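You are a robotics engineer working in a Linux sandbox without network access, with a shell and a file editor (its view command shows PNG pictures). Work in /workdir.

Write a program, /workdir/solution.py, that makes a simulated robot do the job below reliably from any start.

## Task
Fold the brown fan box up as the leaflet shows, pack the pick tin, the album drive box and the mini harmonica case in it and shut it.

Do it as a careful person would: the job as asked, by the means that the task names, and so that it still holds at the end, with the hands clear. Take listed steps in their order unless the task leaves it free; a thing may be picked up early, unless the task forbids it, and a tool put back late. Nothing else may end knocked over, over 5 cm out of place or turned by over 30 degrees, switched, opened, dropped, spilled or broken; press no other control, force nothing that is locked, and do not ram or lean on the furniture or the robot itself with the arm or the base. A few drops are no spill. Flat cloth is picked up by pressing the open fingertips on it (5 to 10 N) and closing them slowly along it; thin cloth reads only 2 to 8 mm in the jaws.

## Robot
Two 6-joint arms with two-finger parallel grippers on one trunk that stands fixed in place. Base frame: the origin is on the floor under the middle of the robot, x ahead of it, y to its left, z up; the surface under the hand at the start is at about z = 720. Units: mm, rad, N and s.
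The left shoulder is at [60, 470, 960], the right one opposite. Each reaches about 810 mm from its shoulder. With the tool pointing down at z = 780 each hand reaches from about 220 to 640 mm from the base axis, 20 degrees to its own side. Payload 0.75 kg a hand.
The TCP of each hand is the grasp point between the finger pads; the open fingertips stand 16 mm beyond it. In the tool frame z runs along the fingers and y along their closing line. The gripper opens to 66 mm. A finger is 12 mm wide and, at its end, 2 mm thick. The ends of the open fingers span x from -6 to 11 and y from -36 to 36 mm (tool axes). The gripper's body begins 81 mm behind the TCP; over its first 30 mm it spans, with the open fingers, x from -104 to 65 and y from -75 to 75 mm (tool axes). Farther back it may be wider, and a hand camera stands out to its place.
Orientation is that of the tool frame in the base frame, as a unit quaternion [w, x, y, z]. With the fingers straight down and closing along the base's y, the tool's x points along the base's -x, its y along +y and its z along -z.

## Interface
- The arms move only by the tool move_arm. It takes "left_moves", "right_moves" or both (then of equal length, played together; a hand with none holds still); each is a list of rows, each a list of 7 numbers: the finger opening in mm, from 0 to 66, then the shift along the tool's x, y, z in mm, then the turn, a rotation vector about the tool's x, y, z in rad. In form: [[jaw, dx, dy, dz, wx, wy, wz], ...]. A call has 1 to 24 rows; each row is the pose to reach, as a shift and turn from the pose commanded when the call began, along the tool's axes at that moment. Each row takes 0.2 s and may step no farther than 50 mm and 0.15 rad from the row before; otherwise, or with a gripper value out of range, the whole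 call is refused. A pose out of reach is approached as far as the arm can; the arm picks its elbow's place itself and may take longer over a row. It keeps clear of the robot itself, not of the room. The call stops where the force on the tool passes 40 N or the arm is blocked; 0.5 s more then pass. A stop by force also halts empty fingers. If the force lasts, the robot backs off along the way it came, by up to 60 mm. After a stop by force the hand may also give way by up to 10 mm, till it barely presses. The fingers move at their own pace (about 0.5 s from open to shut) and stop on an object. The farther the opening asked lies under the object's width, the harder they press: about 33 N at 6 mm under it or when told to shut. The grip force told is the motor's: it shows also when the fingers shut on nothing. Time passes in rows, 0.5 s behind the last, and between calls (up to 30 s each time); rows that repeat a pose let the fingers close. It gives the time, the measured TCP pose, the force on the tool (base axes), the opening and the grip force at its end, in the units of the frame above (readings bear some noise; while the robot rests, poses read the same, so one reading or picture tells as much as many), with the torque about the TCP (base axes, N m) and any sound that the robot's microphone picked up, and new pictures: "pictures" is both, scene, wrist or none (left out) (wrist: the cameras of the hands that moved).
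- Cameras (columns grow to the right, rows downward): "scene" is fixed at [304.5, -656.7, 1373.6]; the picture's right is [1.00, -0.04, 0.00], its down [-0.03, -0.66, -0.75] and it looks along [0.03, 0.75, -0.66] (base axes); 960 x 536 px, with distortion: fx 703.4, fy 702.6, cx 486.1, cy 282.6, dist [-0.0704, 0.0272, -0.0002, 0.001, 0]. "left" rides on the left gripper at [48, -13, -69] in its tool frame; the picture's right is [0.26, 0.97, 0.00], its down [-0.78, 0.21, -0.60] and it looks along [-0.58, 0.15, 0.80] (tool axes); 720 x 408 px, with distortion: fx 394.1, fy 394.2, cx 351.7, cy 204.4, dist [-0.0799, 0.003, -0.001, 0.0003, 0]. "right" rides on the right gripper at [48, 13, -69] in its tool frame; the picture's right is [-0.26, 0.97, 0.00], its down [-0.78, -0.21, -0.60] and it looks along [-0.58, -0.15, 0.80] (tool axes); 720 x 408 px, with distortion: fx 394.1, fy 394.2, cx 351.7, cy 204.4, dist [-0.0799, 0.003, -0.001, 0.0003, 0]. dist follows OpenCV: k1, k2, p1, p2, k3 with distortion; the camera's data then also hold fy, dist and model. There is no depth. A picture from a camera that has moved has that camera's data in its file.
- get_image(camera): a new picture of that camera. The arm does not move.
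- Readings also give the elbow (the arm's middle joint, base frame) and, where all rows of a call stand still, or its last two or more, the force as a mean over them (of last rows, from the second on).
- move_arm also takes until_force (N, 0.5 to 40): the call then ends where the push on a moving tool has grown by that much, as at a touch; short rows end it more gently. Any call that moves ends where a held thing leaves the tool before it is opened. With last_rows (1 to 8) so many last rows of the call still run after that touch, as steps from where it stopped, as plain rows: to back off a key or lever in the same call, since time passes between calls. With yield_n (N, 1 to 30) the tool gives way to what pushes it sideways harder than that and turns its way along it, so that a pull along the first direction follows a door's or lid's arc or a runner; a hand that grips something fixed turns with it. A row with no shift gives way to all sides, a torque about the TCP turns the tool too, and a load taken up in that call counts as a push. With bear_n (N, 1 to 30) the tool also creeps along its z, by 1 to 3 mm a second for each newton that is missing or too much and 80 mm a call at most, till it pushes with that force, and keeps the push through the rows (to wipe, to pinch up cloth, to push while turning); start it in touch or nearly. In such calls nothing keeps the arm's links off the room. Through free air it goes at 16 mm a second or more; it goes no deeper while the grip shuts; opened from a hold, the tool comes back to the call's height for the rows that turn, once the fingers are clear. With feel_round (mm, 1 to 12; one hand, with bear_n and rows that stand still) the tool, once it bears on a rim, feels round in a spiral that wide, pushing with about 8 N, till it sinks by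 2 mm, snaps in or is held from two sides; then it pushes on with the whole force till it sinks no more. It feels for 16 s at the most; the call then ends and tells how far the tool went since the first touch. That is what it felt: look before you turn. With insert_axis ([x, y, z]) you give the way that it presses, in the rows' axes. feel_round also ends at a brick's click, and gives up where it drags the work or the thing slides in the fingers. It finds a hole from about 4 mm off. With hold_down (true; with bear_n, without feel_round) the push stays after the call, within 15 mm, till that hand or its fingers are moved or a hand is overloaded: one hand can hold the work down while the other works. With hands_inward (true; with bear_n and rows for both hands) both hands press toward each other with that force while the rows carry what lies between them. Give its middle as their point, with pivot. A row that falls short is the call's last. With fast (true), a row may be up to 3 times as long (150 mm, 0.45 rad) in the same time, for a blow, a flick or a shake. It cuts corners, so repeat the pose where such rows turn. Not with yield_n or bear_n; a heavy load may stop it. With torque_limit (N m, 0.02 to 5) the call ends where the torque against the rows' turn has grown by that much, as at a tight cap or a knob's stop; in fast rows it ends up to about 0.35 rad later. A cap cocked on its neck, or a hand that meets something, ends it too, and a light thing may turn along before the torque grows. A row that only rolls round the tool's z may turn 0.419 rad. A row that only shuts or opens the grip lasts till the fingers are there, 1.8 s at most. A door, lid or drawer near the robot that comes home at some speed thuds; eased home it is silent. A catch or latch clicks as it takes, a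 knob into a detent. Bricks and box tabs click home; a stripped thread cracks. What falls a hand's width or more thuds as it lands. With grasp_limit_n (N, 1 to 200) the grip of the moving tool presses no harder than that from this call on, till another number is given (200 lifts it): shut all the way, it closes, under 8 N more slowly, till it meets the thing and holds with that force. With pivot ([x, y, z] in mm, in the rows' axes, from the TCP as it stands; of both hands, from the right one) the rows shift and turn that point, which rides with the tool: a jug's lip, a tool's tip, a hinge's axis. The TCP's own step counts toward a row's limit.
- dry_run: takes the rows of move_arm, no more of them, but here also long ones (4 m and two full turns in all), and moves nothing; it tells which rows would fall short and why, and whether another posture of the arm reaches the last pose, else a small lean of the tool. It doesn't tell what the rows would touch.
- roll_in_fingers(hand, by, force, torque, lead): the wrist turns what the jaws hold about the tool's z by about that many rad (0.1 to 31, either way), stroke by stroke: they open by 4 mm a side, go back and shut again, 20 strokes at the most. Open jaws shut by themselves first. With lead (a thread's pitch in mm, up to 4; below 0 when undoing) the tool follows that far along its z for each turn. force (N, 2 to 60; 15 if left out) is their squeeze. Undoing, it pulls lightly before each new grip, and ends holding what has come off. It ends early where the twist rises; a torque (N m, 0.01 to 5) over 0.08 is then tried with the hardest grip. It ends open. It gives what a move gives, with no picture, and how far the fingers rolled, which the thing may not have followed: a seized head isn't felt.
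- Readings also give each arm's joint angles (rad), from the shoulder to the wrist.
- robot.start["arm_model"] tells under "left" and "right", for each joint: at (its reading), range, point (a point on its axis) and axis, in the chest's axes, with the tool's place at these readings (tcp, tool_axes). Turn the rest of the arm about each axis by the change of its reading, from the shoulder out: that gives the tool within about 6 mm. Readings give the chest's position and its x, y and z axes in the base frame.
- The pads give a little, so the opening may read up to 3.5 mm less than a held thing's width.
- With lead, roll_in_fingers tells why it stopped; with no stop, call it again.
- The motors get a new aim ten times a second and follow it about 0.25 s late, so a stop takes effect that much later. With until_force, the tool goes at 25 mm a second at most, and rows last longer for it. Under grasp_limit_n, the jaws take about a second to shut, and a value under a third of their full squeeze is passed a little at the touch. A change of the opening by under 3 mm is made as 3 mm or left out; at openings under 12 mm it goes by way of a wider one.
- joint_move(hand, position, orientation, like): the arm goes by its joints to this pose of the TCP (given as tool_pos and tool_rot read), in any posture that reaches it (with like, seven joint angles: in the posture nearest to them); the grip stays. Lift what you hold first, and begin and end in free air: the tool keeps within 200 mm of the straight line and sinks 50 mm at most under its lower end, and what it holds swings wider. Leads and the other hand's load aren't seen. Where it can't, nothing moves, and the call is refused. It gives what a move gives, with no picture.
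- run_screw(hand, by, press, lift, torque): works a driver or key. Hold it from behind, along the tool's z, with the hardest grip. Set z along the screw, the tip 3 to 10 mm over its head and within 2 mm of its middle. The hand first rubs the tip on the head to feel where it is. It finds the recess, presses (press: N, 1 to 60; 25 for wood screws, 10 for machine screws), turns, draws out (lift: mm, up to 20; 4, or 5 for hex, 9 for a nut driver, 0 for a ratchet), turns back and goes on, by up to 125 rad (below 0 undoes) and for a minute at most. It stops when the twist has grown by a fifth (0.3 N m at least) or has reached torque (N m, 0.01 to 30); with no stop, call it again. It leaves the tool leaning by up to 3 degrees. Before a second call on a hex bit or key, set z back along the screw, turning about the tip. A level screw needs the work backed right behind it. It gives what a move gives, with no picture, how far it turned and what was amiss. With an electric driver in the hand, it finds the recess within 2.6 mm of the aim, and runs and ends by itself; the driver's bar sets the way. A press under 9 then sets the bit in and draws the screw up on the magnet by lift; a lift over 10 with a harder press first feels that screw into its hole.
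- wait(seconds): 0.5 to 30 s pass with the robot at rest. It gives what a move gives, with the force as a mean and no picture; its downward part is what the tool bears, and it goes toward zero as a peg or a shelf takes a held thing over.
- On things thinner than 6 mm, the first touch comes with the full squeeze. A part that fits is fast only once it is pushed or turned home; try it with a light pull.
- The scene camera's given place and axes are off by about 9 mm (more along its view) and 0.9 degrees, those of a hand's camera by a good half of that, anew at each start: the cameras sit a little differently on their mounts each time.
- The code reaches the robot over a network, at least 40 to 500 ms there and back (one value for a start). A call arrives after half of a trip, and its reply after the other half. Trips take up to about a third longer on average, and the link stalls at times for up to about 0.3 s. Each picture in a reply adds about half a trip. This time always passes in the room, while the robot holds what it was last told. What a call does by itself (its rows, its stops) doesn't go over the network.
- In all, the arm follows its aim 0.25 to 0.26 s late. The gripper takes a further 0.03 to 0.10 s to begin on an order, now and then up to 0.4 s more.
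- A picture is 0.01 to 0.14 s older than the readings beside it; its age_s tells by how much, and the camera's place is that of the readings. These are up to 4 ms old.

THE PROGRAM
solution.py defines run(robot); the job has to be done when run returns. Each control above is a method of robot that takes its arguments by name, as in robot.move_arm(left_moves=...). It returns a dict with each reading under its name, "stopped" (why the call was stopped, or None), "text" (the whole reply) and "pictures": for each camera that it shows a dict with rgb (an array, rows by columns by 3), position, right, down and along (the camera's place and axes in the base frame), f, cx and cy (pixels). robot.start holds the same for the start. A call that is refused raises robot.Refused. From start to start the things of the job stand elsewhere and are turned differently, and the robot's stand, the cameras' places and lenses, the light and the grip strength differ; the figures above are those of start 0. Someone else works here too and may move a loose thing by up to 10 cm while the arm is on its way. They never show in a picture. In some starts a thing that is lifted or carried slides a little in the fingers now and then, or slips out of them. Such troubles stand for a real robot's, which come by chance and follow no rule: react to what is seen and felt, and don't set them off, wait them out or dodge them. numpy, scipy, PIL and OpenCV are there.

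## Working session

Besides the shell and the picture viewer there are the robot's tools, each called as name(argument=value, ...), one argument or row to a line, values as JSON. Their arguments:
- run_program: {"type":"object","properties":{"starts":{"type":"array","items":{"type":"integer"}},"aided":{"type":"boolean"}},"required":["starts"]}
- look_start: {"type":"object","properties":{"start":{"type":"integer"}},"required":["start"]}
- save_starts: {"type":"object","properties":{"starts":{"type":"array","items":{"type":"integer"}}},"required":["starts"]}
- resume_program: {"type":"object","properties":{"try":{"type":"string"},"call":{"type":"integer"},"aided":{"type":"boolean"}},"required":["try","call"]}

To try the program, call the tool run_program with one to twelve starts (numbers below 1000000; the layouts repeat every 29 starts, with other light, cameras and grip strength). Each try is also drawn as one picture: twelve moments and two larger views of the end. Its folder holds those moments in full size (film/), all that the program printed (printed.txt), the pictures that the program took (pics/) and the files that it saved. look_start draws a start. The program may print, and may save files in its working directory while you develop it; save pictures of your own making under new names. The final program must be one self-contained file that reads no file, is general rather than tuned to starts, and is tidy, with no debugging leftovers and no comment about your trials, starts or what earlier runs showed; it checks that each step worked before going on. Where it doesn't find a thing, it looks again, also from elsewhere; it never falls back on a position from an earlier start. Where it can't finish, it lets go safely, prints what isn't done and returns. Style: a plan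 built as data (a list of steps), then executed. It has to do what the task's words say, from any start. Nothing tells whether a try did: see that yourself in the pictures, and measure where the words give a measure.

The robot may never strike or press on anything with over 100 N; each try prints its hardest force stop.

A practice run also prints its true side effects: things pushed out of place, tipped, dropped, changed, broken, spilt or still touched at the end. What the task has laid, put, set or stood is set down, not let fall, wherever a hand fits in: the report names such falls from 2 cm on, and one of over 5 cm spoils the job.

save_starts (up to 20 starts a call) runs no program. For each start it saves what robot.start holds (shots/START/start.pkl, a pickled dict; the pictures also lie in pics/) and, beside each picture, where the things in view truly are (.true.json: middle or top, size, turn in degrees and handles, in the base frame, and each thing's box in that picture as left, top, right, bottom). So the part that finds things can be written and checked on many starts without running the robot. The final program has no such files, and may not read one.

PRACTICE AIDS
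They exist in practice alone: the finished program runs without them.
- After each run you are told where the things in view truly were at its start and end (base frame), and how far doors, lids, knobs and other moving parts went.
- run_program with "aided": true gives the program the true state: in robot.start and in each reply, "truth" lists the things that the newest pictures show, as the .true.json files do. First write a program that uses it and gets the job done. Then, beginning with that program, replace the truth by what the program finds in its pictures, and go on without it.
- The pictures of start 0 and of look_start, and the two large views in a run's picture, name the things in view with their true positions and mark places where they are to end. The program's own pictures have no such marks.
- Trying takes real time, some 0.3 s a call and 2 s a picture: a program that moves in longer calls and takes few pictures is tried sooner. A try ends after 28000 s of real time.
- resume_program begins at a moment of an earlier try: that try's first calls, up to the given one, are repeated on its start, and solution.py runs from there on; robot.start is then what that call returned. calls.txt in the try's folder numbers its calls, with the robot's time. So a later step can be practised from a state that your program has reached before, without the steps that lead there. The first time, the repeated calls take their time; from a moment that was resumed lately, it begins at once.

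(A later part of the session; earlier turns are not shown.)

```bash
cd /workdir && sed -n 1,400p src/e_job.py
```

```text
# --------------------------------------------------------------- the steps

PARK = vec(0.2, -0.3, 1.9, 0, 1.4, 0.2)
OTHER = {"left": "right", "right": "left"}
INWARD = {"left": -1, "right": 1}       # along the box's y, from a hand's side toward the other's
HOLD = 14.0
EDGE_PUSH = 8.0
DRAG = 3.0
CREEP = 0.15                            # how much farther than the card a finger that slides it goes
NEAR_SIDE_X, WORK_X = 392.0, 348.0
FROM_ASIDE = {"lean": (-10, 0), "camera": -EX}
PACK_LEAN, ROW_END = 12.0, 64.0
BODY = np.array([(x, y, -97) for x in (-110, 60) for y in (-75, 75)] + [(0, -36, 0), (0, 36, 0)])
SHELF_X, SHELF_Z = 180.0, 860.0         # the arms stand on a shelf that the hands have to keep off


def tool(lean, camera):
    """Tool axes: the hand leans by (x, y) degrees from straight down and has its camera on the given side."""
    z = -vec(*np.tan(np.radians(lean)), 1)
    return aim(z, np.cross(z, camera))


def raised(T, height):
    return pose(p=EZ * height) @ T


def yaw_of(T):
    return np.arctan2(T[1, 0], T[0, 0])


class Job(Rig):
    def __init__(self, robot):
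        super().__init__(robot)
        self.held, self.last_seen, self.low = set(), {}, None

    def way(self, point, axes, jaw=0, push=(0, 0, 0), pace=25.0, press=0.0):
        """A waypoint given in the box frame."""
        B = self.known.box()
        return Way(B @ pose(axes, point), jaw, B[:3, :3] @ np.asarray(push, float), pace, press)

    def local(self, hand):
        """Where the fingertips are in the box frame."""
        return (inverse(self.known.box()) @ self.tip(hand))[:3, 3]

    def shelf_gap(self, hand, tip, spare=8):
        """How far a pose keeps the hand off the shelf, both as seen and as the robot reckons;
        minus infinity unless it is in reach with so much to spare."""
        q = self.known.joints(hand, tip, REACH - spare)
        if q is None:
            return -np.inf
        corners = np.r_[apply(tip, BODY), apply(chain(hand, q)[0], BODY + TIP)]
        return corners[corners[:, 2] < SHELF_Z, 0].min(initial=np.inf) - SHELF_X

    def near_x(self, hand, y, overhang):
        """The box's x at which a hand can work so far from its middle on the robot's side."""
        tip = pose(tool((-5, -INWARD[hand] * 30), EY * INWARD[hand]), (NEAR_SIDE_X - overhang, y, TABLE))
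        return np.clip(NEAR_SIDE_X + 18 - self.shelf_gap(hand, tip, 0), WORK_X, NEAR_SIDE_X + 25)

    def within_reach(self, hand, tip):
        """A pose in free air, drawn toward the shoulder as far as the reach asks for."""
        back = unit((shoulder(hand) - tip[:3, 3]) * (1, 1, 0))
        for shift in range(0, 80, 6):
            if self.known.joints(hand, pose(p=back * shift) @ tip, REACH - 3) is not None:
                return pose(p=back * shift) @ tip
        raise Failed(f"the {hand} hand cannot get to {np.round(tip[:3, 3])}")

    def rise(self, hand, height=120.0):
        """Lift a hand clear; one that holds the card goes back along its fingers."""
        at = self.goal(hand)
        way_up = at[:3, 2] / at[2, 2] if hand in self.held else EZ
        self.held.discard(hand)
        now = at[2, 3] - TABLE
        if now < height - 5:
            stages = [pose(p=way_up * (z - now)) @ at for z in (now + 6, 62, height) if z > now]
            self.move(**{hand: [Way(at)] + [Way(self.within_reach(hand, stage)) for stage in stages]})

    def fly(self, hand, tip, height=120.0):
        """Go to above a pose, over everything."""
        self.rise(hand, min(height, 120))
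        self.swing(hand, self.known.joints(hand, self.within_reach(hand, raised(tip, max(0, TABLE + height - tip[2, 3])))))

    def park(self, hand):
        if np.abs(self.arms[hand].q - PARK).max() > 0.05:
            self.rise(hand)
            self.swing(hand, PARK)

    def slant(self, hand, point, axes, least):
        """The least lean at which the hand reaches a point of the box; axes gives the tool's axes for a lean."""
        for lean in range(least, 49, 2):
            if self.known.joints(hand, self.way(point, axes(lean)).tip, REACH - 8) is not None:
                return lean
        raise Failed(f"the {hand} hand cannot reach the box where it lies")

    def hold(self, hand, spot, camera=None):
        """Hold the card down at a spot with the shut fingers, the hand leaning to its own side."""
        def axes(lean):
            return tool((0, -INWARD[hand] * lean), EY * INWARD[hand]) if camera is None else tool((40 - 1.5 * lean, -lean), camera)

        R = axes(self.slant(hand, (*spot, 0), axes, 30))
        self.park(OTHER[hand])
        self.fly(hand, self.way((*spot, 0), R).tip)
        self.move(**{hand: [self.way((*spot, 14), R)] + [self.way((*spot, 4), R, pace=4, press=HOLD * u) for u in (0, 0.6, 1)]})
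        self.held.add(hand)

    def work(self, hand, ways, pictures="none", **options):
        """Move a hand while the other, if it holds the card, takes up part of its push."""
        rows = {hand: self.steps(hand, ways)}
        holder = OTHER[hand]
        if holder in self.held:
            rows[holder] = [(self.arms[holder].q, 0, vec(*(-0.7 * push[:2]), 0, HOLD)) for _, _, push in rows[hand]]
        self.play(rows, pictures, **options)

    # ---- looking

    def viewpoint(self, hand, target, distance, lean=(0, 22), camera=None):
        """A pose from which the hand's camera sees target just past the fingertips, or None.
        The lean's y counts toward the hand's own side; it is raised where the reach asks for that."""
        for more in (0, 8, 16, 24):
            R = tool((lean[0], -INWARD[hand] * (lean[1] + more)), EY * INWARD[hand] if camera is None else camera)
            tip = pose(R, target + R @ unit(self.known.camera_at_tip[hand][:3, 3]) * distance)
            if self.shelf_gap(hand, tip) > 10:
                return tip
        return None

    def snap(self, hand, tip=None, cameras="wrist"):
        """Pictures with the jaws open, from a pose or from where the hand is."""
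        if tip is not None:
            self.fly(hand, tip, tip[2, 3] - TABLE)
        self.move(cameras, **{hand: [Way(self.goal(hand), 66)]})
        return [Picture(self.reply, camera) for camera in (hand, "scene") if camera in self.reply["pictures"]]

    def look(self, hand, spot, distance=170.0, cameras="wrist", **stance):
        """Find the box again, looking down on a spot of it; from farther and with the other hand if need be."""
        self.known.loosen_box(4, 2)
        for eye, farther in ((hand, 0), (hand, 130), (OTHER[hand], 130)):
            if OTHER[eye] not in self.held or eye != hand:
                self.park(OTHER[eye])
            tip = self.viewpoint(eye, apply(self.known.box(), (*spot, 0)), distance + farther, **stance)
            if tip is None:
                continue
            pictures = self.snap(eye, tip, "both" if farther else cameras)
            if self.known.see(pictures[0]):
                for picture in pictures[1:]:
                    self.known.see(picture)
                return pictures
            if self.known.find(pictures, 135, 40):
                return pictures
        raise Failed("the box is not to be seen")

    def overview(self):
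        """Pictures of the whole table, from all three cameras."""
        for hand in HANDS:
            self.park(hand)
        pictures = [Picture(self.robot.get_image(camera="scene"), "scene")]
        for hand, x, y in (("right", 340, -90), ("right", 440, -60), ("left", 340, 250), ("left", 450, 220)):
            self.park(OTHER[hand])
            pictures += self.snap(hand, self.viewpoint(hand, vec(x, y, TABLE), 350))
        return pictures

    def survey(self):
        """Find the blank and the free table round it."""
        self.known = Estimate()
        self.known.x[:2] = 380, 150
        pictures = self.overview()
        if not self.known.find(pictures, 225, 180):
            raise Failed("the flat box is not to be seen")
        self.plan_places(self.known.obstacles(pictures + self.calibrate("left")))

    def plan_places(self, obstacles):
        """Find the free part of the table, and choose the box's y within it for the stages of the work."""
        x, y, _ = obstacles.T
        lane, left = (x > 250) & (x < 480), y > apply(self.known.box(), BLANK_MIDDLE)[1]
        self.low, self.high, self.heap = y[lane & ~left].max(initial=-450), y[lane & left].min(initial=660), obstacles[left & (x < 520)]
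        self.ahead = x[(x > 500) & (y > self.low + 80) & (y < self.high - 80)].min(initial=680)
        self.flat_y = self.low + np.clip(self.high - self.low - 302, 188, 200)
        self.roll_y = min(self.flat_y, max(self.low + 98, 20))
        self.lid_y = max(self.low + 86, min(self.high - 400, -20))
        self.pack_y = max(self.lid_y, min(self.high - 340, -60))

    def calibrate(self, hand):
        """Look at the flat blank in several postures, to learn how the arm and its camera truly sit."""
        self.park(OTHER[hand])
        inward, pictures = EY * INWARD[hand], []
        ends = sorted((vec(0, 130, 0), vec(0, -105, 0)), key=lambda end: apply(self.known.box(), end) @ inward)
        for end, x, distance, lean, camera in (
                (0, -60, 130, (0, 25), inward), (1, 50, 150, (-15, 30), inward + EX), (0, 70, 110, (10, 18), inward),
                (0, 0, 190, (0, 25), -EX), (1, -40, 150, (12, 12), inward - EX), (0, 70, 130, (-5, 5), -EX)):
            tip = self.viewpoint(hand, apply(self.known.box(), ends[end]) + EX * x, distance, lean, camera)
            if tip is not None:
                pictures += self.snap(hand, tip)
                if not self.known.see(pictures[-1], 45, 10):
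                    self.known.find(pictures[-1:], 135, 40)
        for y in (56, 110, 0, 160, -50, 200):
            tip = self.viewpoint(hand, apply(self.known.box(), (0, y, 0)) + inward * 25, 60)
            if tip is not None:
                pictures += self.snap(hand, tip)
                fingers = fit_fingers(pictures)
                if fingers is not None:
                    self.known.camera_at_tip[hand] = fingers
                    return pictures
        raise Failed(f"the {hand} fingers are not to be seen over the card")

    # ---- bringing the blank into place

    def middle_for(self, yaws, wish):
        """The place nearest to wish at which the middle of the blank, turned by any of these yaws, leaves it free."""
        corners = np.concatenate([(np.concatenate(SLABS) - BLANK_MIDDLE) @ rot_z(yaw).T for yaw in yaws])
        least, most = self.low + 8 - corners[:, 1].min(), self.high - 22 - corners[:, 1].max()
        y = max(min(max(wish[1], least), most), least - 18)
        return vec(min(wish[0], self.ahead - 12 - corners[:, 0].max()), y, TABLE)

    def pressing(self, hand, path):
        """Poses of the shut fingers on the card at these points, as upright as the reach allows; or None."""
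        for lean in (10, 18, 26, 34):
            R = tool((-8, -INWARD[hand] * lean), EY * INWARD[hand])
            tips = [pose(R, (*point[:2], TABLE + CARD + 5.5 * sind(lean))) for point in path]
            if all(self.shelf_gap(hand, tip, 12) > 6 for tip in tips):
                return tips
        return None

    def slide(self, **paths):
        """Slide the card under the shut fingers of one hand or both, which go through these poses."""
        ways = {}
        for hand, tips in paths.items():
            pulls = [unit((b - a)[:3, 3] + 1e-6 * EX) * DRAG for a, b in zip(tips, tips[1:])]
            ways[hand] = ([Way(raised(tips[0], 12), 0), Way(tips[0], 0, pace=5), Way(tips[0], 0, press=5)],
                          [Way(tip, 0, pull, 40, 5) for tip, pull in zip(tips, pulls[:1] + pulls)]
                          + [Way(tips[-1], 0, pulls[-1], press=5)] * 2 + [Way(tips[-1], 0, press=5), Way(tips[-1], 0)],
                          [Way(raised(tips[-1], 80), 0)])
        for hand in paths:
            self.fly(hand, ways[hand][0][0].tip, 80)
        for part in range(3):
            self.move(**{hand: ways[hand][part] for hand in paths})

    def shove(self, hand, spot, shift):
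        """Slide the card by a spot of it, at first more sideways than ahead or back."""
        u = np.linspace(0, 1, 2 + int(np.linalg.norm(shift) / 9))
        tips = self.pressing(hand, apply(self.known.box(), spot)[:2] + np.c_[u ** 2, u] * shift * (1 + CREEP))
        if tips is None:
            raise Failed(f"the {hand} hand cannot reach the box")
        self.park(OTHER[hand])
        self.slide(**{hand: tips})
        self.known.x[:2] += shift
        self.known.loosen_box(8, 5)

    def plan_stroke(self, stroke, wish):
        """The blank's pose after it has turned by stroke and neared wish, and the best paths of two fingertips on it."""
        yaw, middle = self.known.x[2], apply(self.known.box(), BLANK_MIDDLE)
        goal = self.middle_for([yaw + stroke], wish)
        u = np.linspace(0, 1, 2 + int((abs(stroke) * 170 + np.linalg.norm(goal - middle)) / 11))
        middles = np.array([self.middle_for(yaw + stroke * (v + vec(0, 0.1)), middle + (goal - middle) * v) for v in u])
        middles += np.outer(np.clip(1 - 4 * u, 0, 1), middle - middles[0])
        boxes = [pose(rot_z(yaw + stroke * v), place) @ pose(p=-BLANK_MIDDLE) for v, place in zip(u, middles)]
        spots = [FACE_POINT]
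        for before, after in zip(boxes, boxes[1:]):
            spots.append(spots[-1] + CREEP * (spots[-1] - apply(inverse(after) @ before, spots[-1])))
        safe = inland(FACE_POINT + 2.5 * (np.array(spots) - FACE_POINT)).min(0) > 11
        paths = np.array([apply(B, points[safe]) for B, points in zip(boxes, spots)]).swapaxes(0, 1)
        apart = (paths[:, None, :, 1] - paths[None, :, :, 1]).min(2)
        tips = functools.cache(lambda hand, k: self.pressing(hand, paths[k]))
        for left, right in sorted(np.argwhere(apart > 150), key=lambda pair: -apart[tuple(pair)]):
            if tips("left", left) and tips("right", right):
                return boxes[-1], tips("left", left), tips("right", right)
        return None

    def wish(self):
        """Where the middle of the blank is to lie."""
        return vec(NEAR_SIDE_X, self.flat_y + BLANK_MIDDLE[1])

    def unhook(self, caught):
        """Hold the blank, tug the cloth off it where it is caught, and lay the cloth back."""
        points = apply(self.known.box(), FACE_POINT[inland(FACE_POINT) > 30])
        points = sorted(points, key=lambda point: np.linalg.norm(point - caught + 250 * EY))
        hold = next(filter(None, (self.pressing("right", [point]) for point in points)), None)
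        pinch = self.pressing("left", [caught + 8 * EY])
        if hold is None or pinch is None:
            raise Failed("the hands cannot get at the blank and the cloth on it")

        def cloth(pull, height, jaw=0, pace=8.0, twist=0.0):
            return Way(pose(p=(0, pull, height)) @ pinch[0] @ pose(rot_z(twist)), jaw, pace=pace)

        self.park("left")
        self.fly("right", hold[0])
        self.move(right=[Way(raised(hold[0], 12), 0), Way(hold[0], pace=5), Way(hold[0], press=10), Way(hold[0], press=20)])
        self.fly("left", pinch[0], 140)
        self.move(left=[cloth(0, 60, 66, 25), cloth(0, 5, 66)] + [cloth(0, 5)] * 5)
        self.move(left=[cloth(12 * k, 9 + 2 * k, twist=0.7 * (-1) ** k) for k in range(1, 6)] + [cloth(60, 20)] * 3)
        free = self.reply["left_width"] > 1.5 and (self.goal("left") - self.tip("left"))[1, 3] < 10
        self.move(left=[cloth(30, 12 + 15 * free), cloth(5, 12)] + [cloth(5, 12, 50)] * 3 + [cloth(5, 140, 50, 20)])
        self.rise("right")
        if not free:
            raise Failed("the cloth is caught fast on the blank")

    def free_blank(self):
        """Slide the blank to where it has room to turn."""
        for nearest in (40, 40, 80, 80):
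            goal = self.middle_for(self.known.x[2] + vec(-0.3, 0, 0.3), self.wish())
            shift = (goal - apply(self.known.box(), BLANK_MIDDLE))[:2]
            if np.linalg.norm(shift) < nearest and shift[1] > -10:
                return self.calibrate("right")
            depths = inland(apply(inverse(self.known.box()), self.heap))
            if (depths > -3).sum() > 6:
                self.unhook(self.heap[depths > -6].mean(0))
            self.shove("left", BLANK_MIDDLE, shift)
            pictures = self.overview()
            if not self.known.find(pictures, 135, 40):
                raise Failed("the flat box is not to be seen")
            self.plan_places(self.known.obstacles(pictures))
        raise Failed("the blank does not come free")

    def turn_blank(self):
        """Turn the blank, under two fingertips, till its lid points to the left."""
        wish = self.wish()
        for _ in range(10):
            yaw = wrapped(self.known.x[2])
            off = apply(self.known.box(), BLANK_MIDDLE) - self.middle_for([0], wish)
            if abs(yaw) < np.radians(3) and np.abs(off).max() < 7:
                return
            ways_round = [-yaw] + [np.sign(yaw) * 2 * np.pi - yaw] * int(abs(yaw) > 2.4)
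            plans = (self.plan_stroke(np.clip(left, -most, most), wish - (nearer, 0))
                     for nearer in (0, 40) for left in ways_round for most in np.radians((70, 55, 40, 25)))
            plan = next(filter(None, plans), None)
            if plan is None:
                raise Failed("the hands cannot turn the blank where it lies")
            self.park("right")
            self.slide(left=plan[1], right=plan[2])
            self.known.x[:3] = *plan[0][:2, 3], yaw_of(plan[0])
            self.known.loosen_box(10, 8)
            self.look("left", BLANK_MIDDLE[:2], 250, "both")
        raise Failed("the blank would not turn")

    # ---- folding

    def bring(self, x, y, locked=False):
        """Have the middle of the box's floor lie at a place; with no x, at any that is good to work at."""
        x = np.clip(self.known.x[0], WORK_X, NEAR_SIDE_X) if x is None else x
        for _ in range(4):
            shift = (x, y) - self.known.x[:2]
            if np.all(np.abs(shift) < (9, 9 if locked else 14)) and (abs(wrapped(self.known.x[2])) < 0.1 or not locked):
                return
            hand = "left" if self.known.x[1] > -20 else "right"
            if locked:
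                self.carry(x, y)
            else:
                self.shove(hand, vec(0, 15, 0), shift)
            self.look(hand, (0, 20), 230)
        raise Failed("the box would not slide")

    def ready(self, hand, held_at, spot, camera=None):
        """Have the other hand hold the card, and know where it lies under this one."""
        for _ in range(4):
            if OTHER[hand] in self.held and np.linalg.norm(self.local(OTHER[hand]) - (*held_at, 4)) < 14:
                return
            self.hold(OTHER[hand], held_at, camera)
            self.look(hand, spot)
        raise Failed("the box will not keep still")

    def check(self, hand, spot, crease, hoped, least, **stance):
        """Look at a crease that has just been worked."""
        self.known.expect(crease, hoped, 25)
        for distance in (170, 260):
            self.look(hand, spot, distance, **stance)
            if self.known.doubt(crease) < 12:
                break
        if self.known.angle(crease) < least:
            raise Failed(f"the {crease} stands at {self.known.angle(crease):.0f} degrees")

    def meet_edge(self, hand, tip, out, push, down):
        """Set the outer finger on the table beside an edge and slide it up to it; tip is the pose at which
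        it should touch. Gives how much farther out than that it does."""
        out = self.known.box()[:3, :3] @ out
        beside = pose(p=out * 4) @ tip
        self.work(hand, [Way(raised(beside, 7), 66), Way(beside, pace=3), Way(beside, press=down)])
        self.work(hand, [Way(tip, push=-out * push * u, press=max(down * v, 1))
                         for u, v in ((0.3, 1), (0.6, 1), (0.8, 1), (1, 1), (1, 0.7), (1, 0.4), (1, 0), (1, 0))])
        return np.clip((self.tip(hand) - tip)[:3, 3] @ out, -2.5, 2)

    def lift_edge(self, hand, crease, hinge, out, width, axes, spring, press=0.0):
        """Turn a flat panel up by pressing the outer finger's pad against its edge; once it stands off
        the table, get the finger lower behind it and fold it over. spring is the crease's resistance at the edge."""
        across, first = axes[:, 1] * np.sign(axes[:, 1] @ out), 46
        corner = 5 * abs(axes[2, 0])
        inward = unit((self.known.box()[:3, 3] - shoulder(hand))[:2]) @ (self.known.box()[:3, :3] @ out)[:2]

        def at(x, z, push=(0, 0, 0), down=0.0, pace=5.0):
            return self.way(hinge + out * x + EZ * (z + corner) - across * 33, axes, 66, push, pace, down)

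        def arc(angle, push, bend, below=0.0, radius=width, pace=8.0):
            spoke = out * cosd(angle) + EZ * sind(angle)
            ahead = EZ * cosd(angle) - out * sind(angle)
            return at(radius * cosd(angle), radius * sind(angle) - below, ahead * bend - spoke * push, pace=pace)

        seen, edge = hinge, at(width, 0).tip
        self.fly(hand, at(width + 4, 0).tip)
        for _ in range(3 if self.known.angle(crease) < 9 or self.known.doubt(crease) > 12 else 0):
            hinge = seen + out * self.meet_edge(hand, edge, out, EDGE_PUSH, 4.5 + 2.5 * inward)
            self.work(hand, [at(width, 0, -out * EDGE_PUSH, 1)] * 2
                      + [arc(a, EDGE_PUSH, min(spring, a / 16)) for a in (2.5, 5, 8, 11, 14, 18, 23, *range(28, first + 1, 6))])
```

```bash
cd /workdir && sed -n 400,800p src/e_job.py; cat src/z_plan.py
```

```text
                      + [arc(a, EDGE_PUSH, min(spring, a / 16)) for a in (2.5, 5, 8, 11, 14, 18, 23, *range(28, first + 1, 6))])
            caught = (self.local(hand) + across * 33 - hinge) @ out > width * cosd(first) - 14
            self.work(hand, [arc(first, 0, 0), arc(first - 15, 0, 0, radius=width + 12, pace=15), at(width + 8, 12, pace=15)])
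            if caught:
                break
        self.work(hand, [at(width + 8, 12, pace=25), at(width + 6, 2), *[at(width + 6, 2)] * 2])
        self.work(hand, [at(width - 2, 2, -out * 5 * u) for u in (0.4, 0.8, 1)]
                  + [arc(a, 5, min(spring, a / 16), 9) for a in (18, 24, 30, 36, 42, 48)]
                  + [arc(48 + 42 * u, 5 * (1 - u), spring, 9 + 3 * u) for u in np.arange(1, 7) / 6])
        if press:
            radius = width - 14
            self.work(hand, [arc(a, 0, spring * 1.2, -2, radius) for a in range(100, 141, 10)])
            for _ in range(8):
                spoke = self.local(hand) + across * 33 - hinge - EZ * (corner + 3)
                reached = np.degrees(np.arctan2(spoke[2], spoke @ out))
                radius += 0.5 * np.clip(width - 10 - np.hypot(spoke[2], spoke @ out), -6, 3)
                self.work(hand, [arc(np.clip(reached + 6, 140, 164), 0, press, -3, radius)] * 3)
            self.work(hand, [arc(a, 0, 0, 0, width - 10 + (164 - a) * 0.25, 15) for a in range(144, 60, -20)])
        self.rise(hand)

    def lift_sideways(self, hand, crease, hinge, width, spring, press):
        s, e = np.sign(hinge[0]), -INWARD[hand]

        def axes(lean):
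            return tool((7 * s + 2, lean * e), -EY * e)

        lean = self.slant(hand, hinge + EX * s * (width - 21), axes, 22)
        self.lift_edge(hand, crease, hinge, EX * s, width, axes(lean), spring, press)

    def fold_side(self, mark):
        s = int(mark + "1")
        hand = "left" if self.flat_y > 0 else "right"
        e = -INWARD[hand]
        self.bring(self.near_x(hand, self.flat_y, 110) if s < 0 else None, self.flat_y)
        self.ready(hand, (0, -35 * e), (0, 70 * e))
        self.lift_sideways(hand, "side" + mark, vec(86.5 * s, 12 * e, 0), 48, 3.3, 12)
        for end in ("front", "back"):
            self.known.expect(f"{end} ear{mark}", -40, 20)
        self.check(hand, (0, 70 * e), "side" + mark, 93, 86)

    def fold_ear(self, end, mark):
        """Sweep an ear round with the outer finger, whose touching face is kept upright."""
        hand = "left" if end == "back" else "right"
        s, e, crease, upto = int(mark + "1"), -INWARD[hand], f"{end} ear{mark}", 150

        def at(x, y, z, jaw, lean=3, push=(0, 0), pace=10):
            R = tool((lean * s, slant * e), -EY * e)
            across = R[:, 1] * np.sign(R[0, 1] * s)
            return self.way(vec(x * s, y * e, z) - across * jaw / 2, R, jaw, (push[0] * s, push[1] * e, 0), pace)

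        def swept(angle, radius=38.0, bend=1.0):
            ahead = -vec(cosd(angle), sind(angle))
            x, y = vec(88, 66) + radius * vec(-sind(angle), cosd(angle)) + (0, 5 * sind(angle))
            return at(x, y, 11, np.interp(angle, (60, 105), (44, 24)), np.interp(angle, (60, 105, 150), (3, -13, -17)), ahead * bend * 1.2)

        self.bring(self.near_x(hand, self.flat_y + 72 * e, 97) if s < 0 else WORK_X if end == "front" else None, self.flat_y)
        self.ready(hand, (0, -35 if end == "back" else 20), (0, 70 * e))
        slant = max(self.slant(hand, vec(x * s, y * e, z), lambda lean: tool((tilt * s, lean * e), -EY * e), 20)
                    for x, y, z, tilt in ((98, 72, 11, 3), (76, 44, 11, 3), (56, 34, 7, -17)))
        ways = [at(128, 72, 62, 60, pace=25), at(128, 72, 11, 60, pace=12), at(118, 92, 11, 56, push=(-0.8, 0.5)), at(104, 102, 11, 50, push=(-1, 0))]
        if self.known.angle(crease) > 20:
            ways = [at(116, 100, 62, 20, pace=25), at(116, 100, 11, 20, pace=12)]
        self.fly(hand, ways[0].tip)
        self.work(hand, ways + [swept(angle) for angle in range(0, 61, 15)])
        self.work(hand, [swept(angle) for angle in range(75, upto + 1, 15)] + [swept(upto)] * 12)
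        self.work(hand, [swept(angle, bend=0) for angle in range(upto - 20, 50, -20)])
        if end == "front":
            self.work(hand, [at(55, 92, 62, 44, pace=20), at(104, 44, 62, 56, pace=25), at(104, 44, 35, 56, pace=15),
                             at(86.5, 44, 35, 56, push=(-1.5, 0), pace=6), at(86.5, 44, 35, 56, push=(-1.5, 0))])
            self.work(hand, [at(100, 44, 35, 56)])
        self.rise(hand)
        self.known.expect("side" + mark, self.known.angle("side" + mark), 10)
        self.check(hand, (50 * s, 75 * e), crease, 85, 65)

    def across_front(self, y, z, lean, jaw, finger, push=(0, 0), pace=10.0, down=0.0):
        """A waypoint for the right hand closing across the front wall; (y, z) is the place of the outer
        (finger -1) or the inner (1) fingertip."""
        middle = vec(0, y, z) - finger * jaw / 2 * vec(0, cosd(lean), sind(lean))
        return self.way(middle, tool((0, -lean), -EX), jaw, (0, *push), pace, down)

    def lip_front(self):
        """Bend the inner wall up off the table, by the outer finger's pad against its edge."""
        def at(y, z, push=(0, 0), pace=5.0, down=0.0):
            return self.across_front(y + off, z, 8, 66, -1, push, pace, down)

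        def arc(angle):
            spoke, ahead = vec(-cosd(angle), sind(angle)), vec(sind(angle), cosd(angle))
            return at(*(vec(-122, 0) + 48 * spoke), ahead * min(4, angle / 9) - spoke * 9, 8)

        off = 0.0
        self.bring(WORK_X, self.flat_y)
        self.ready("right", (0, 20), (0, -70))
        self.fly("right", at(-175, 0).tip)
        off = -self.meet_edge("right", at(-170, 0).tip, -EY, 9, 1.5)
        self.work("right", [at(-170, 0, (9, 0), down=1)] * 2
                  + [arc(a) for a in (2.5, 5, 8, 11, 14, 18, 23, 28, 34, 40, 45, 50, 50, 50)])
        self.work("right", [at(-157, 35), at(-180, 34, pace=15)])

    def raise_front(self):
        """Push the inner wall up, lift the front wall by the fold at its end, then get under it and stand it up."""
        def at(y, z, push=(0, 0), pace=10.0):
            return self.across_front(y, z, 28, 66, -1, push, pace)

        def arc(angle, radius, bend, squeeze=0.0):
            spoke, ahead = vec(-cosd(angle), sind(angle)), vec(sind(angle), cosd(angle))
            return at(*(vec(-69, 0) + radius * spoke), ahead * bend - spoke * squeeze, 8)

        self.lip_front()
        self.work("right", [at(-184, 40, pace=25), at(-182, 14, pace=25), at(-178, 2), arc(2, 92, 1), arc(8, 88, 1.3), arc(16, 83, 1.5), arc(23, 77, 2)])
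        self.work("right", [at(-135, 18, (1, 0)), at(-128, 6, (2, 0)), at(-124, 2, (4, 0)), at(-124, 2, (6, 0))]
                  + [arc(a, 55, min(4, a / 4), 6) for a in (5, 9, 14, 20, 27, 34, 41, 48, 48, 48)])
        self.work("right", [arc(46, 56, 0), arc(25, 62, 0), at(-130, 4), at(-118, 4, (1, 0))]
                  + [arc(a, r, 3.5) for a, r in ((14, 45), (25, 42), (40, 41), (55, 41), (70, 41), (84, 41))])
        self.work("right", [arc(84, 41, 3.5)] * 5 + [at(-85, 45, pace=15), at(-125, 60, pace=15), at(-150, 100, pace=25)])
        self.known.expect("top", 4, 3)
        self.known.expect("inner", 16, 5)
        self.check("right", (0, -90), "front", 45, 33, **FROM_ASIDE)

    def roll_front(self):
        def inner(y, z, lean, jaw, push=(0, 0), pace=8.0):
            return self.across_front(y, z, lean, jaw, 1, push, pace)

        def over(angle):
            spoke, ahead = vec(sind(angle), cosd(angle)), vec(cosd(angle), -sind(angle))
            return inner(*(vec(-69, 49.1) + 17 * spoke - 1.1 * ahead), 28 - angle / 11, 45, min(3 + angle / 15, 8) * ahead)

        def outer(z, lean, jaw, push, pace=5.0):
            return self.across_front(-70 + (48 - z) * min(0, sind(lean)), z, lean, jaw, -1, push, pace)

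        self.bring(WORK_X, self.roll_y)
        self.ready("right", (0, 20), (0, -70))
        self.fly("right", inner(-150, 110, 28, 45).tip)
        self.work("right", [inner(-150, 110, 28, 45, pace=25), inner(-150, 55, 28, 45, pace=20), inner(-125, 56, 28, 45, (1, 0), 12),
                            inner(-98, 64, 28, 45, (2, 0)), inner(-75, 66, 28, 45, (3, 0))])
        self.work("right", [over(a) for a in range(0, 106, 15)] + [over(105)], kneading=True)
        self.work("right", [outer(27, 10, 41, (3, -6)), outer(21, 3, 36, (2, -9))], kneading=True)
        self.work("right", [outer(14, -3, 35, (2, -12)), outer(4, -3, 35, (2, -18))] + [outer(4, -3, 35, (2, -18))] * 2, kneading=True)
        self.work("right", [outer(8, -3, 35, (2, 0))] * 2, kneading=True)
        self.work("right", [outer(8, -3, 20, (2, 0))] * 3, kneading=True)
        self.work("right", [self.across_front(-65, 7, -3, 0, 0)] * 4, kneading=True)
        self.work("right", [self.across_front(-65, 6, -3, 0, 0, (-6, -3))], kneading=True)
        self.work("right", [inner(-61, 4, -3, jaw, (-7, -6)) for jaw in (12, 16, 20, 20, 20, 20)], kneading=True)
        self.work("right", [self.across_front(-65, 4, 0, 24, 0), self.across_front(-65, 30, 3, 30, 0),
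                            self.across_front(-65, 66, 8, 30, 0, pace=20)])
        self.arms["right"].find_command(self.reply)
        self.known.expect("top", 82, 3)
        self.known.expect("inner", 98, 3)
        self.check("right", (0, -30), "front", 90, 80)
        self.known.lock({"front": 89.5, "top": 84, "inner": 95, "front ear+": 90, "front ear-": 90, "side+": 90, "side-": 90})

    def press_down(self, x, y, force):
        """Press on the box at the height of its rim with the ends of the shut fingers."""
        R = tool((0, -2), EY)
        self.fly("right", self.way((x, y, 0), R).tip)
        self.move(right=[self.way((x, y, 72), R), self.way((x, y, 51), R, pace=5)]
                  + [self.way((x, y, 50), R, push=-EZ * force * u) for u in (0.3, 0.7, 1, 1, 1, 0)])

    def lock_front(self):
        """Unless the tabs have clicked into the floor, press on the front wall's top till they do."""
        for x in (0, 35, -35):
            if self.clicks < 2:
                self.press_down(x, -64, 15)
                self.look("right", (0, -30))

    def pinch_front(self, z):
        self.park("left")
        self.fly("right", self.across_front(-65, z, 2, 36, 0).tip)
        self.move(right=[self.across_front(-65, height, 2, 32, 0, pace=15) for height in (62, 62, z)])
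        self.move(right=[self.across_front(-65, z, 2, 0, 0)] * 3)

    def let_go_front(self, z):
        self.move(right=[self.across_front(-65, z, 2, 30, 0)] * 3)
        self.rise("right")

    def carry(self, x, y):
        """Slide the box by its front wall."""
        self.pinch_front(27)
        self.known.x[:3] = x, y, 0
        self.move(right=[self.across_front(-65, 28, 2, 0, 0)] + [self.across_front(-65, 27, 2, 0, 0)] * 2)
        self.let_go_front(27)

    def crease_wing(self, mark):
        s = int(mark + "1")
        self.bring(self.near_x("left", self.lid_y + 198, 98), self.lid_y, True)
        self.ready("left", (-15, 138), (0, 260), -EX)
        self.lift_sideways("left", "wing" + mark, vec(82 * s, 198, 0), 40.5, 3.5, 10)
        self.check("left", (-30 * s, 270), "wing" + mark, 100, 86)

    def crease_flap(self):
        self.ready("left", (-15, 138), (0, 260), -EX)
        self.lift_edge("left", "flap", vec(0, 245.4, 0), EY, 39.6, tool((0, 12), -EX), 4.3)
        self.check("left", (0, 270), "flap", 45, 33)

    def behind_lid(self, point, lean, push=(0, 0), pace=12.0):
        """A waypoint (y, z) for the shut left fingers, the hand leaning back from the lid."""
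        return self.way((0, *point), tool((0, lean), -EY), 0, (0, *push), pace)

    def on_lid(self, back, lid, along, lean, push=0.0, pace=12.0):
        """The same for a place on the lid's outside, with the two creases at these angles."""
        spoke, normal = vec(cosd(back + lid), sind(back + lid)), vec(-sind(back + lid), cosd(back + lid))
        hinge = vec(69 + 48 * cosd(back), 1.2 + 48 * sind(back))
        return self.behind_lid(hinge + spoke * along - normal * (1.2 + 5 * abs(normal @ (cosd(lean), -sind(lean)))),
                               lean, normal * push, pace)

    def under_lid(self, corner, slope, push=0.0, pace=12.0):
        """The same with the lid's far edge at corner and the lid at that slope, resting on the fingers."""
        along = vec(cosd(max(slope, 63)), sind(max(slope, 63)))
        normal = vec(-along[1], along[0])
        return self.behind_lid(corner - along * 30 - normal * 6, 40, vec(-sind(slope), cosd(slope)) * push, pace)

    def raise_back(self):
        def pinch(tilt):
            way = self.across_front(-65, 14, 2, 0, 0, pace=15)
            B = self.known.box()
            way.tip = B @ about(vec(0, -70, 0), EX, tilt) @ inverse(B) @ way.tip
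            return way

        def lifted(back, lid, push=1.3):
            corner = vec(69, 1) + 48 * vec(cosd(back), sind(back)) + 128.4 * vec(cosd(back + lid), sind(back + lid))
            return self.under_lid(corner, back + lid, push)

        self.bring(None, self.lid_y, True)
        self.pinch_front(14)
        self.move(right=[pinch(tilt) for tilt in range(4, 21, 4)])
        self.fly("left", self.under_lid(vec(266, 180), 20).tip)
        self.move(left=[self.under_lid(vec(236, 104), 20, pace=20), self.under_lid(vec(225, 100), 20, pace=6)])
        self.move(right=[pinch(tilt) for tilt in range(16, -1, -4)], left=[lifted(24, 12, 0.6)])
        self.move(left=[lifted(back, 14 + back / 20) for back in range(30, 91, 10)])
        self.move(left=[lifted(90, 30, 1.8)] * 25)
        self.move(left=[lifted(back, 8, 0) for back in (80, 65, 50, 35)] + [self.under_lid(vec(266, 180), 20, pace=20)])
        self.let_go_front(14)
        self.known.expect("lid", 10, 8)
        self.known.expect("flap", self.known.angle("flap"), 6)
        self.check("right", (0, 0), "back", 42, 25)

    # ---- packing

    def contents(self):
        """Look into the box. Gives the items that lie in it, with their corners in the box frame."""
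        inside = {}
        for name, item in self.known.find_items(self.look("right", (0, -10))[0]).items():
            self.last_seen[name] = item
            corners = apply(inverse(self.known.box()) @ item.pose,
                            [(a * item.length / 2, b * item.width / 2, 0) for a in (-1, 1) for b in (-1, 1)])
            if np.abs(corners[:, :2].mean(0)).max() < 69:
                inside[name] = corners
        return inside

    def grip(self, item):
        """The fingertips' pose for taking an item across its width, leaning sideways no more than need be."""
        for way_round in (1, -1):
            ahead, across = item.pose[:3, :2].T * way_round
            for side in sorted(range(-20, 21, 2), key=abs):
                tip = pose(tool(across[:2] * side - ahead[:2] * PACK_LEAN, ahead),
                           item.pose[:3, 3] + EZ * max(5, item.width / 2 * abs(sind(side)) + 1))
                if self.shelf_gap("right", tip, 4) > 1:
                    return tip
        raise Failed("the item lies out of reach")

    def hover(self, name):
        """Go over where an item was last seen, and follow it if it has moved. Gives it once it is between the fingers."""
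        for _ in range(4):
            if name not in self.last_seen:
                break
            aimed = self.last_seen.pop(name)
            item = self.known.find_items(self.snap("right", raised(self.grip(aimed), 85))[0]).get(name)
            if item:
                self.last_seen[name] = item
                if np.linalg.norm((item.pose - aimed.pose)[:3, 3]) < 12:
                    return item
        return None

    def seek(self, name):
        """Find an item, from as many places as it takes, and end over it."""
        spots = [(x, self.low + y, distance) for y, distance in ((-40, 240), (-110, 200), (40, 220)) for x in (380, 490, 290, 560)]
        for x, y, distance in spots:
            item = self.hover(name)
            if item:
                return item
            tip = self.viewpoint("right", vec(x, y, TABLE), distance, (0, 14))
            if tip is not None:
                self.last_seen.update(self.known.find_items(self.snap("right", tip)[0]))
        raise Failed(f"the {name} is not to be seen")

    def slot(self, item, others):
        """Where in the box the fingers have room to put an item: its x, and the height of what it will lie on."""
        xs = np.arange(ROW_END - item.width / 2, item.width / 2 - ROW_END - 5, -1)
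        gaps = np.min([xs * 0 + 8] + [np.maximum(c[:, 0].min() - xs, xs - c[:, 0].max()) - item.width / 2 for c in others], 0)
        return (xs[gaps.argmax()], CARD) if gaps.max() > 2 else (0, CARD + 21)

    def pack(self, name):
        def stowed(corners):
            return np.abs(corners[:, 0]).max() < 76 and corners[:, 1].min() > -54

        self.bring(WORK_X, self.pack_y, True)
        inside = self.contents()
        if name not in inside or not stowed(inside.pop(name)):
            item = self.seek(name)
            self.take(item, *self.slot(item, inside.values()))
            inside = self.contents()
            if name not in inside or not stowed(inside[name]):
                raise Failed(f"the {name} does not lie in the box as it should")

    def take(self, item, x, floor):
        """Lift an item over the front wall and set it down in the box."""
        tip, R = self.grip(item), tool((0, -PACK_LEAN), EY)
        depth, jaw = tip[2, 3] - item.pose[2, 3], min(item.width + 18, 66)

        def over(z, jaw=0, pace=25.0, y=4):
            return self.way((x, y, depth + z), R, jaw, pace=pace)

        self.move(right=[Way(raised(tip, 45), jaw), Way(raised(tip, 24), jaw), Way(tip, jaw, pace=8), Way(tip, jaw)])
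        self.play({"right": self.steps("right", [Way(tip, 0)] * 7)}, grasp_limit_n=20)
        if not -6 < self.reply["right_width"] - item.width < 4:
            raise Failed("the fingers missed the item")
        try:
            self.move(right=[Way(raised(tip, 8), pace=6), Way(raised(tip, 72)), over(74)])
            self.move(right=[over(floor + 26, pace=15)])
            x += np.clip(x - self.local("right")[0], -3, 3)
            self.move(right=[over(floor - 1, pace=6), over(floor - 1)])
        except Failed:
            if self.reply["right_width"] > item.width - 6:
                above = raised(self.goal("right"), TABLE + 90 - self.goal("right")[2, 3])
                self.move(right=[Way(above), Way(raised(tip, 72)), Way(raised(tip, 20)), Way(tip, pace=6)])
            raise
        self.move(right=[over(floor - 1, item.width + 5)] * 4)
        self.move(right=[over(30, item.width + 5, 10, 2), over(110, item.width + 5, y=-10)])

    # ---- shutting

    def before_flap(self, point, push=(0, 0), pace=8.0):
        return self.way((0, *point), tool((0, -40), -EX), 0, (0, *push), pace)

    def shut(self):
        self.bring(WORK_X, self.pack_y, True)
        self.fly("right", self.before_flap((-90, 36)).tip)
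        self.move(right=[self.before_flap((-90, 38), pace=25), self.before_flap((-73, 38))])
        self.fly("left", self.behind_lid((250, 140), 50).tip)
        self.move(left=[self.on_lid(42, 3, 112, 55, 0, 25)] + [self.on_lid(a, 10, 115 - (a - 50) / 3, 55 - (a - 50) / 4, 1.3) for a in (55, 65, 75, 85)])
        self.move(left=[self.on_lid(90, lid, 100 - (lid - 15), 45, 2) for lid in (15, 25, 35, 42)])
        self.move(left=[self.on_lid(90, lid, 73 + (lid - 42) / 3, 42, 2.5, 8) for lid in (48, 54, 60, 64, 64)])
        self.move(right=[self.before_flap(point, pace=15) for point in ((-100, 55), (-98, 82), (-86, 82))])
        self.move(right=[self.before_flap(point, (force, 0), 5)
                         for point, force in (((-81, 76), 1), ((-75, 70), 2), ((-66, 65), 3), ((-55, 62), 4), ((-55, 62), 4))])
        self.move(left=[self.on_lid(90, lid, 81, 42, 4, 4) for lid in (68, 72, 75, 77, 77)])
        self.move(right=[self.before_flap((-65, 64)), self.before_flap((-100, 82), pace=20), self.before_flap((-140, 120), pace=25)])
        self.move(left=[self.on_lid(90, lid, 81, 42, force, 4) for lid, force in ((81, 3), (85, 2), (85, 2), (85, 0))]
                  + [self.behind_lid((0, 120), 42, pace=25)])
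        for crease, angle in (("back", 88), ("flap", 86), ("back ear+", 90), ("back ear-", 90)):
            self.known.expect(crease, angle, 2)
        self.check("right", (0, 0), "lid", 88, 76, **FROM_ASIDE)
        self.press_down(0, -58, 8)
        self.check("right", (0, 0), "lid", 92, 86, **FROM_ASIDE)

    def withdraw(self):
        """Let go of what the fingers hold, and bring both hands clear."""
        for hand in reversed(HANDS):
            with contextlib.suppress(Failed):
                self.swing(hand, read_joints(self.reply, hand))
                if self.arms[hand].jaw < self.reply[hand + "_width"] - 3:
                    self.move(**{hand: [Way(self.goal(hand), min(self.reply[hand + "_width"] + 12, 66))] * 4})
                self.held.add(hand)
                self.rise(hand)
            self.swing(hand, PARK)

    def recover(self):
        """After a step went wrong: bring the hands clear and see where the box now is."""
        self.withdraw()
        if self.low is not None:
            self.known.loosen_box(15, 5)
            self.look("left" if self.known.x[1] > 60 else "right", (0, 0), 230)


PLAN = [
    ("find the flat box", Job.survey),
    ("slide it into the open", Job.free_blank),
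    ("turn it square to the robot", Job.turn_blank),
    ("fold up the left side", Job.fold_side, "-"),
    ("fold up the right side", Job.fold_side, "+"),
    ("turn in the left back ear", Job.fold_ear, "back", "-"),
    ("turn in the right back ear", Job.fold_ear, "back", "+"),
    ("turn in the left front ear", Job.fold_ear, "front", "-"),
    ("turn in the right front ear", Job.fold_ear, "front", "+"),
    ("raise the front wall", Job.raise_front),
    ("roll it over the ears", Job.roll_front),
    ("lock its tabs", Job.lock_front),
    ("fold the right wing", Job.crease_wing, "+"),
    ("fold the left wing", Job.crease_wing, "-"),
    ("fold the flap", Job.crease_flap),
    ("raise the back wall", Job.raise_back),
    *((f"pack the {name}", Job.pack, name) for name in ITEMS),
    ("shut the lid", Job.shut),
    ("bring the hands clear", Job.withdraw),
]
ATTEMPTS = 4


def attempt(job, what, step, *arguments):
    """Do a step, and again where it fails. Tells whether it is done."""
    for _ in range(ATTEMPTS):
        try:
            step(job, *arguments)
            return True
        except Failed as reason:
            print(f"Could not {what}: {reason}.")
        with contextlib.suppress(Failed):
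            job.recover()
    return False


def run(robot):
    job = Job(robot)
    for index, step in enumerate(PLAN):
        if not attempt(job, *step):
            with contextlib.suppress(Failed):
                job.withdraw()
            print("Not done: " + "; ".join(what for what, *_ in PLAN[index:]) + ".")
            return
    print("The box is folded, packed and shut.")
```

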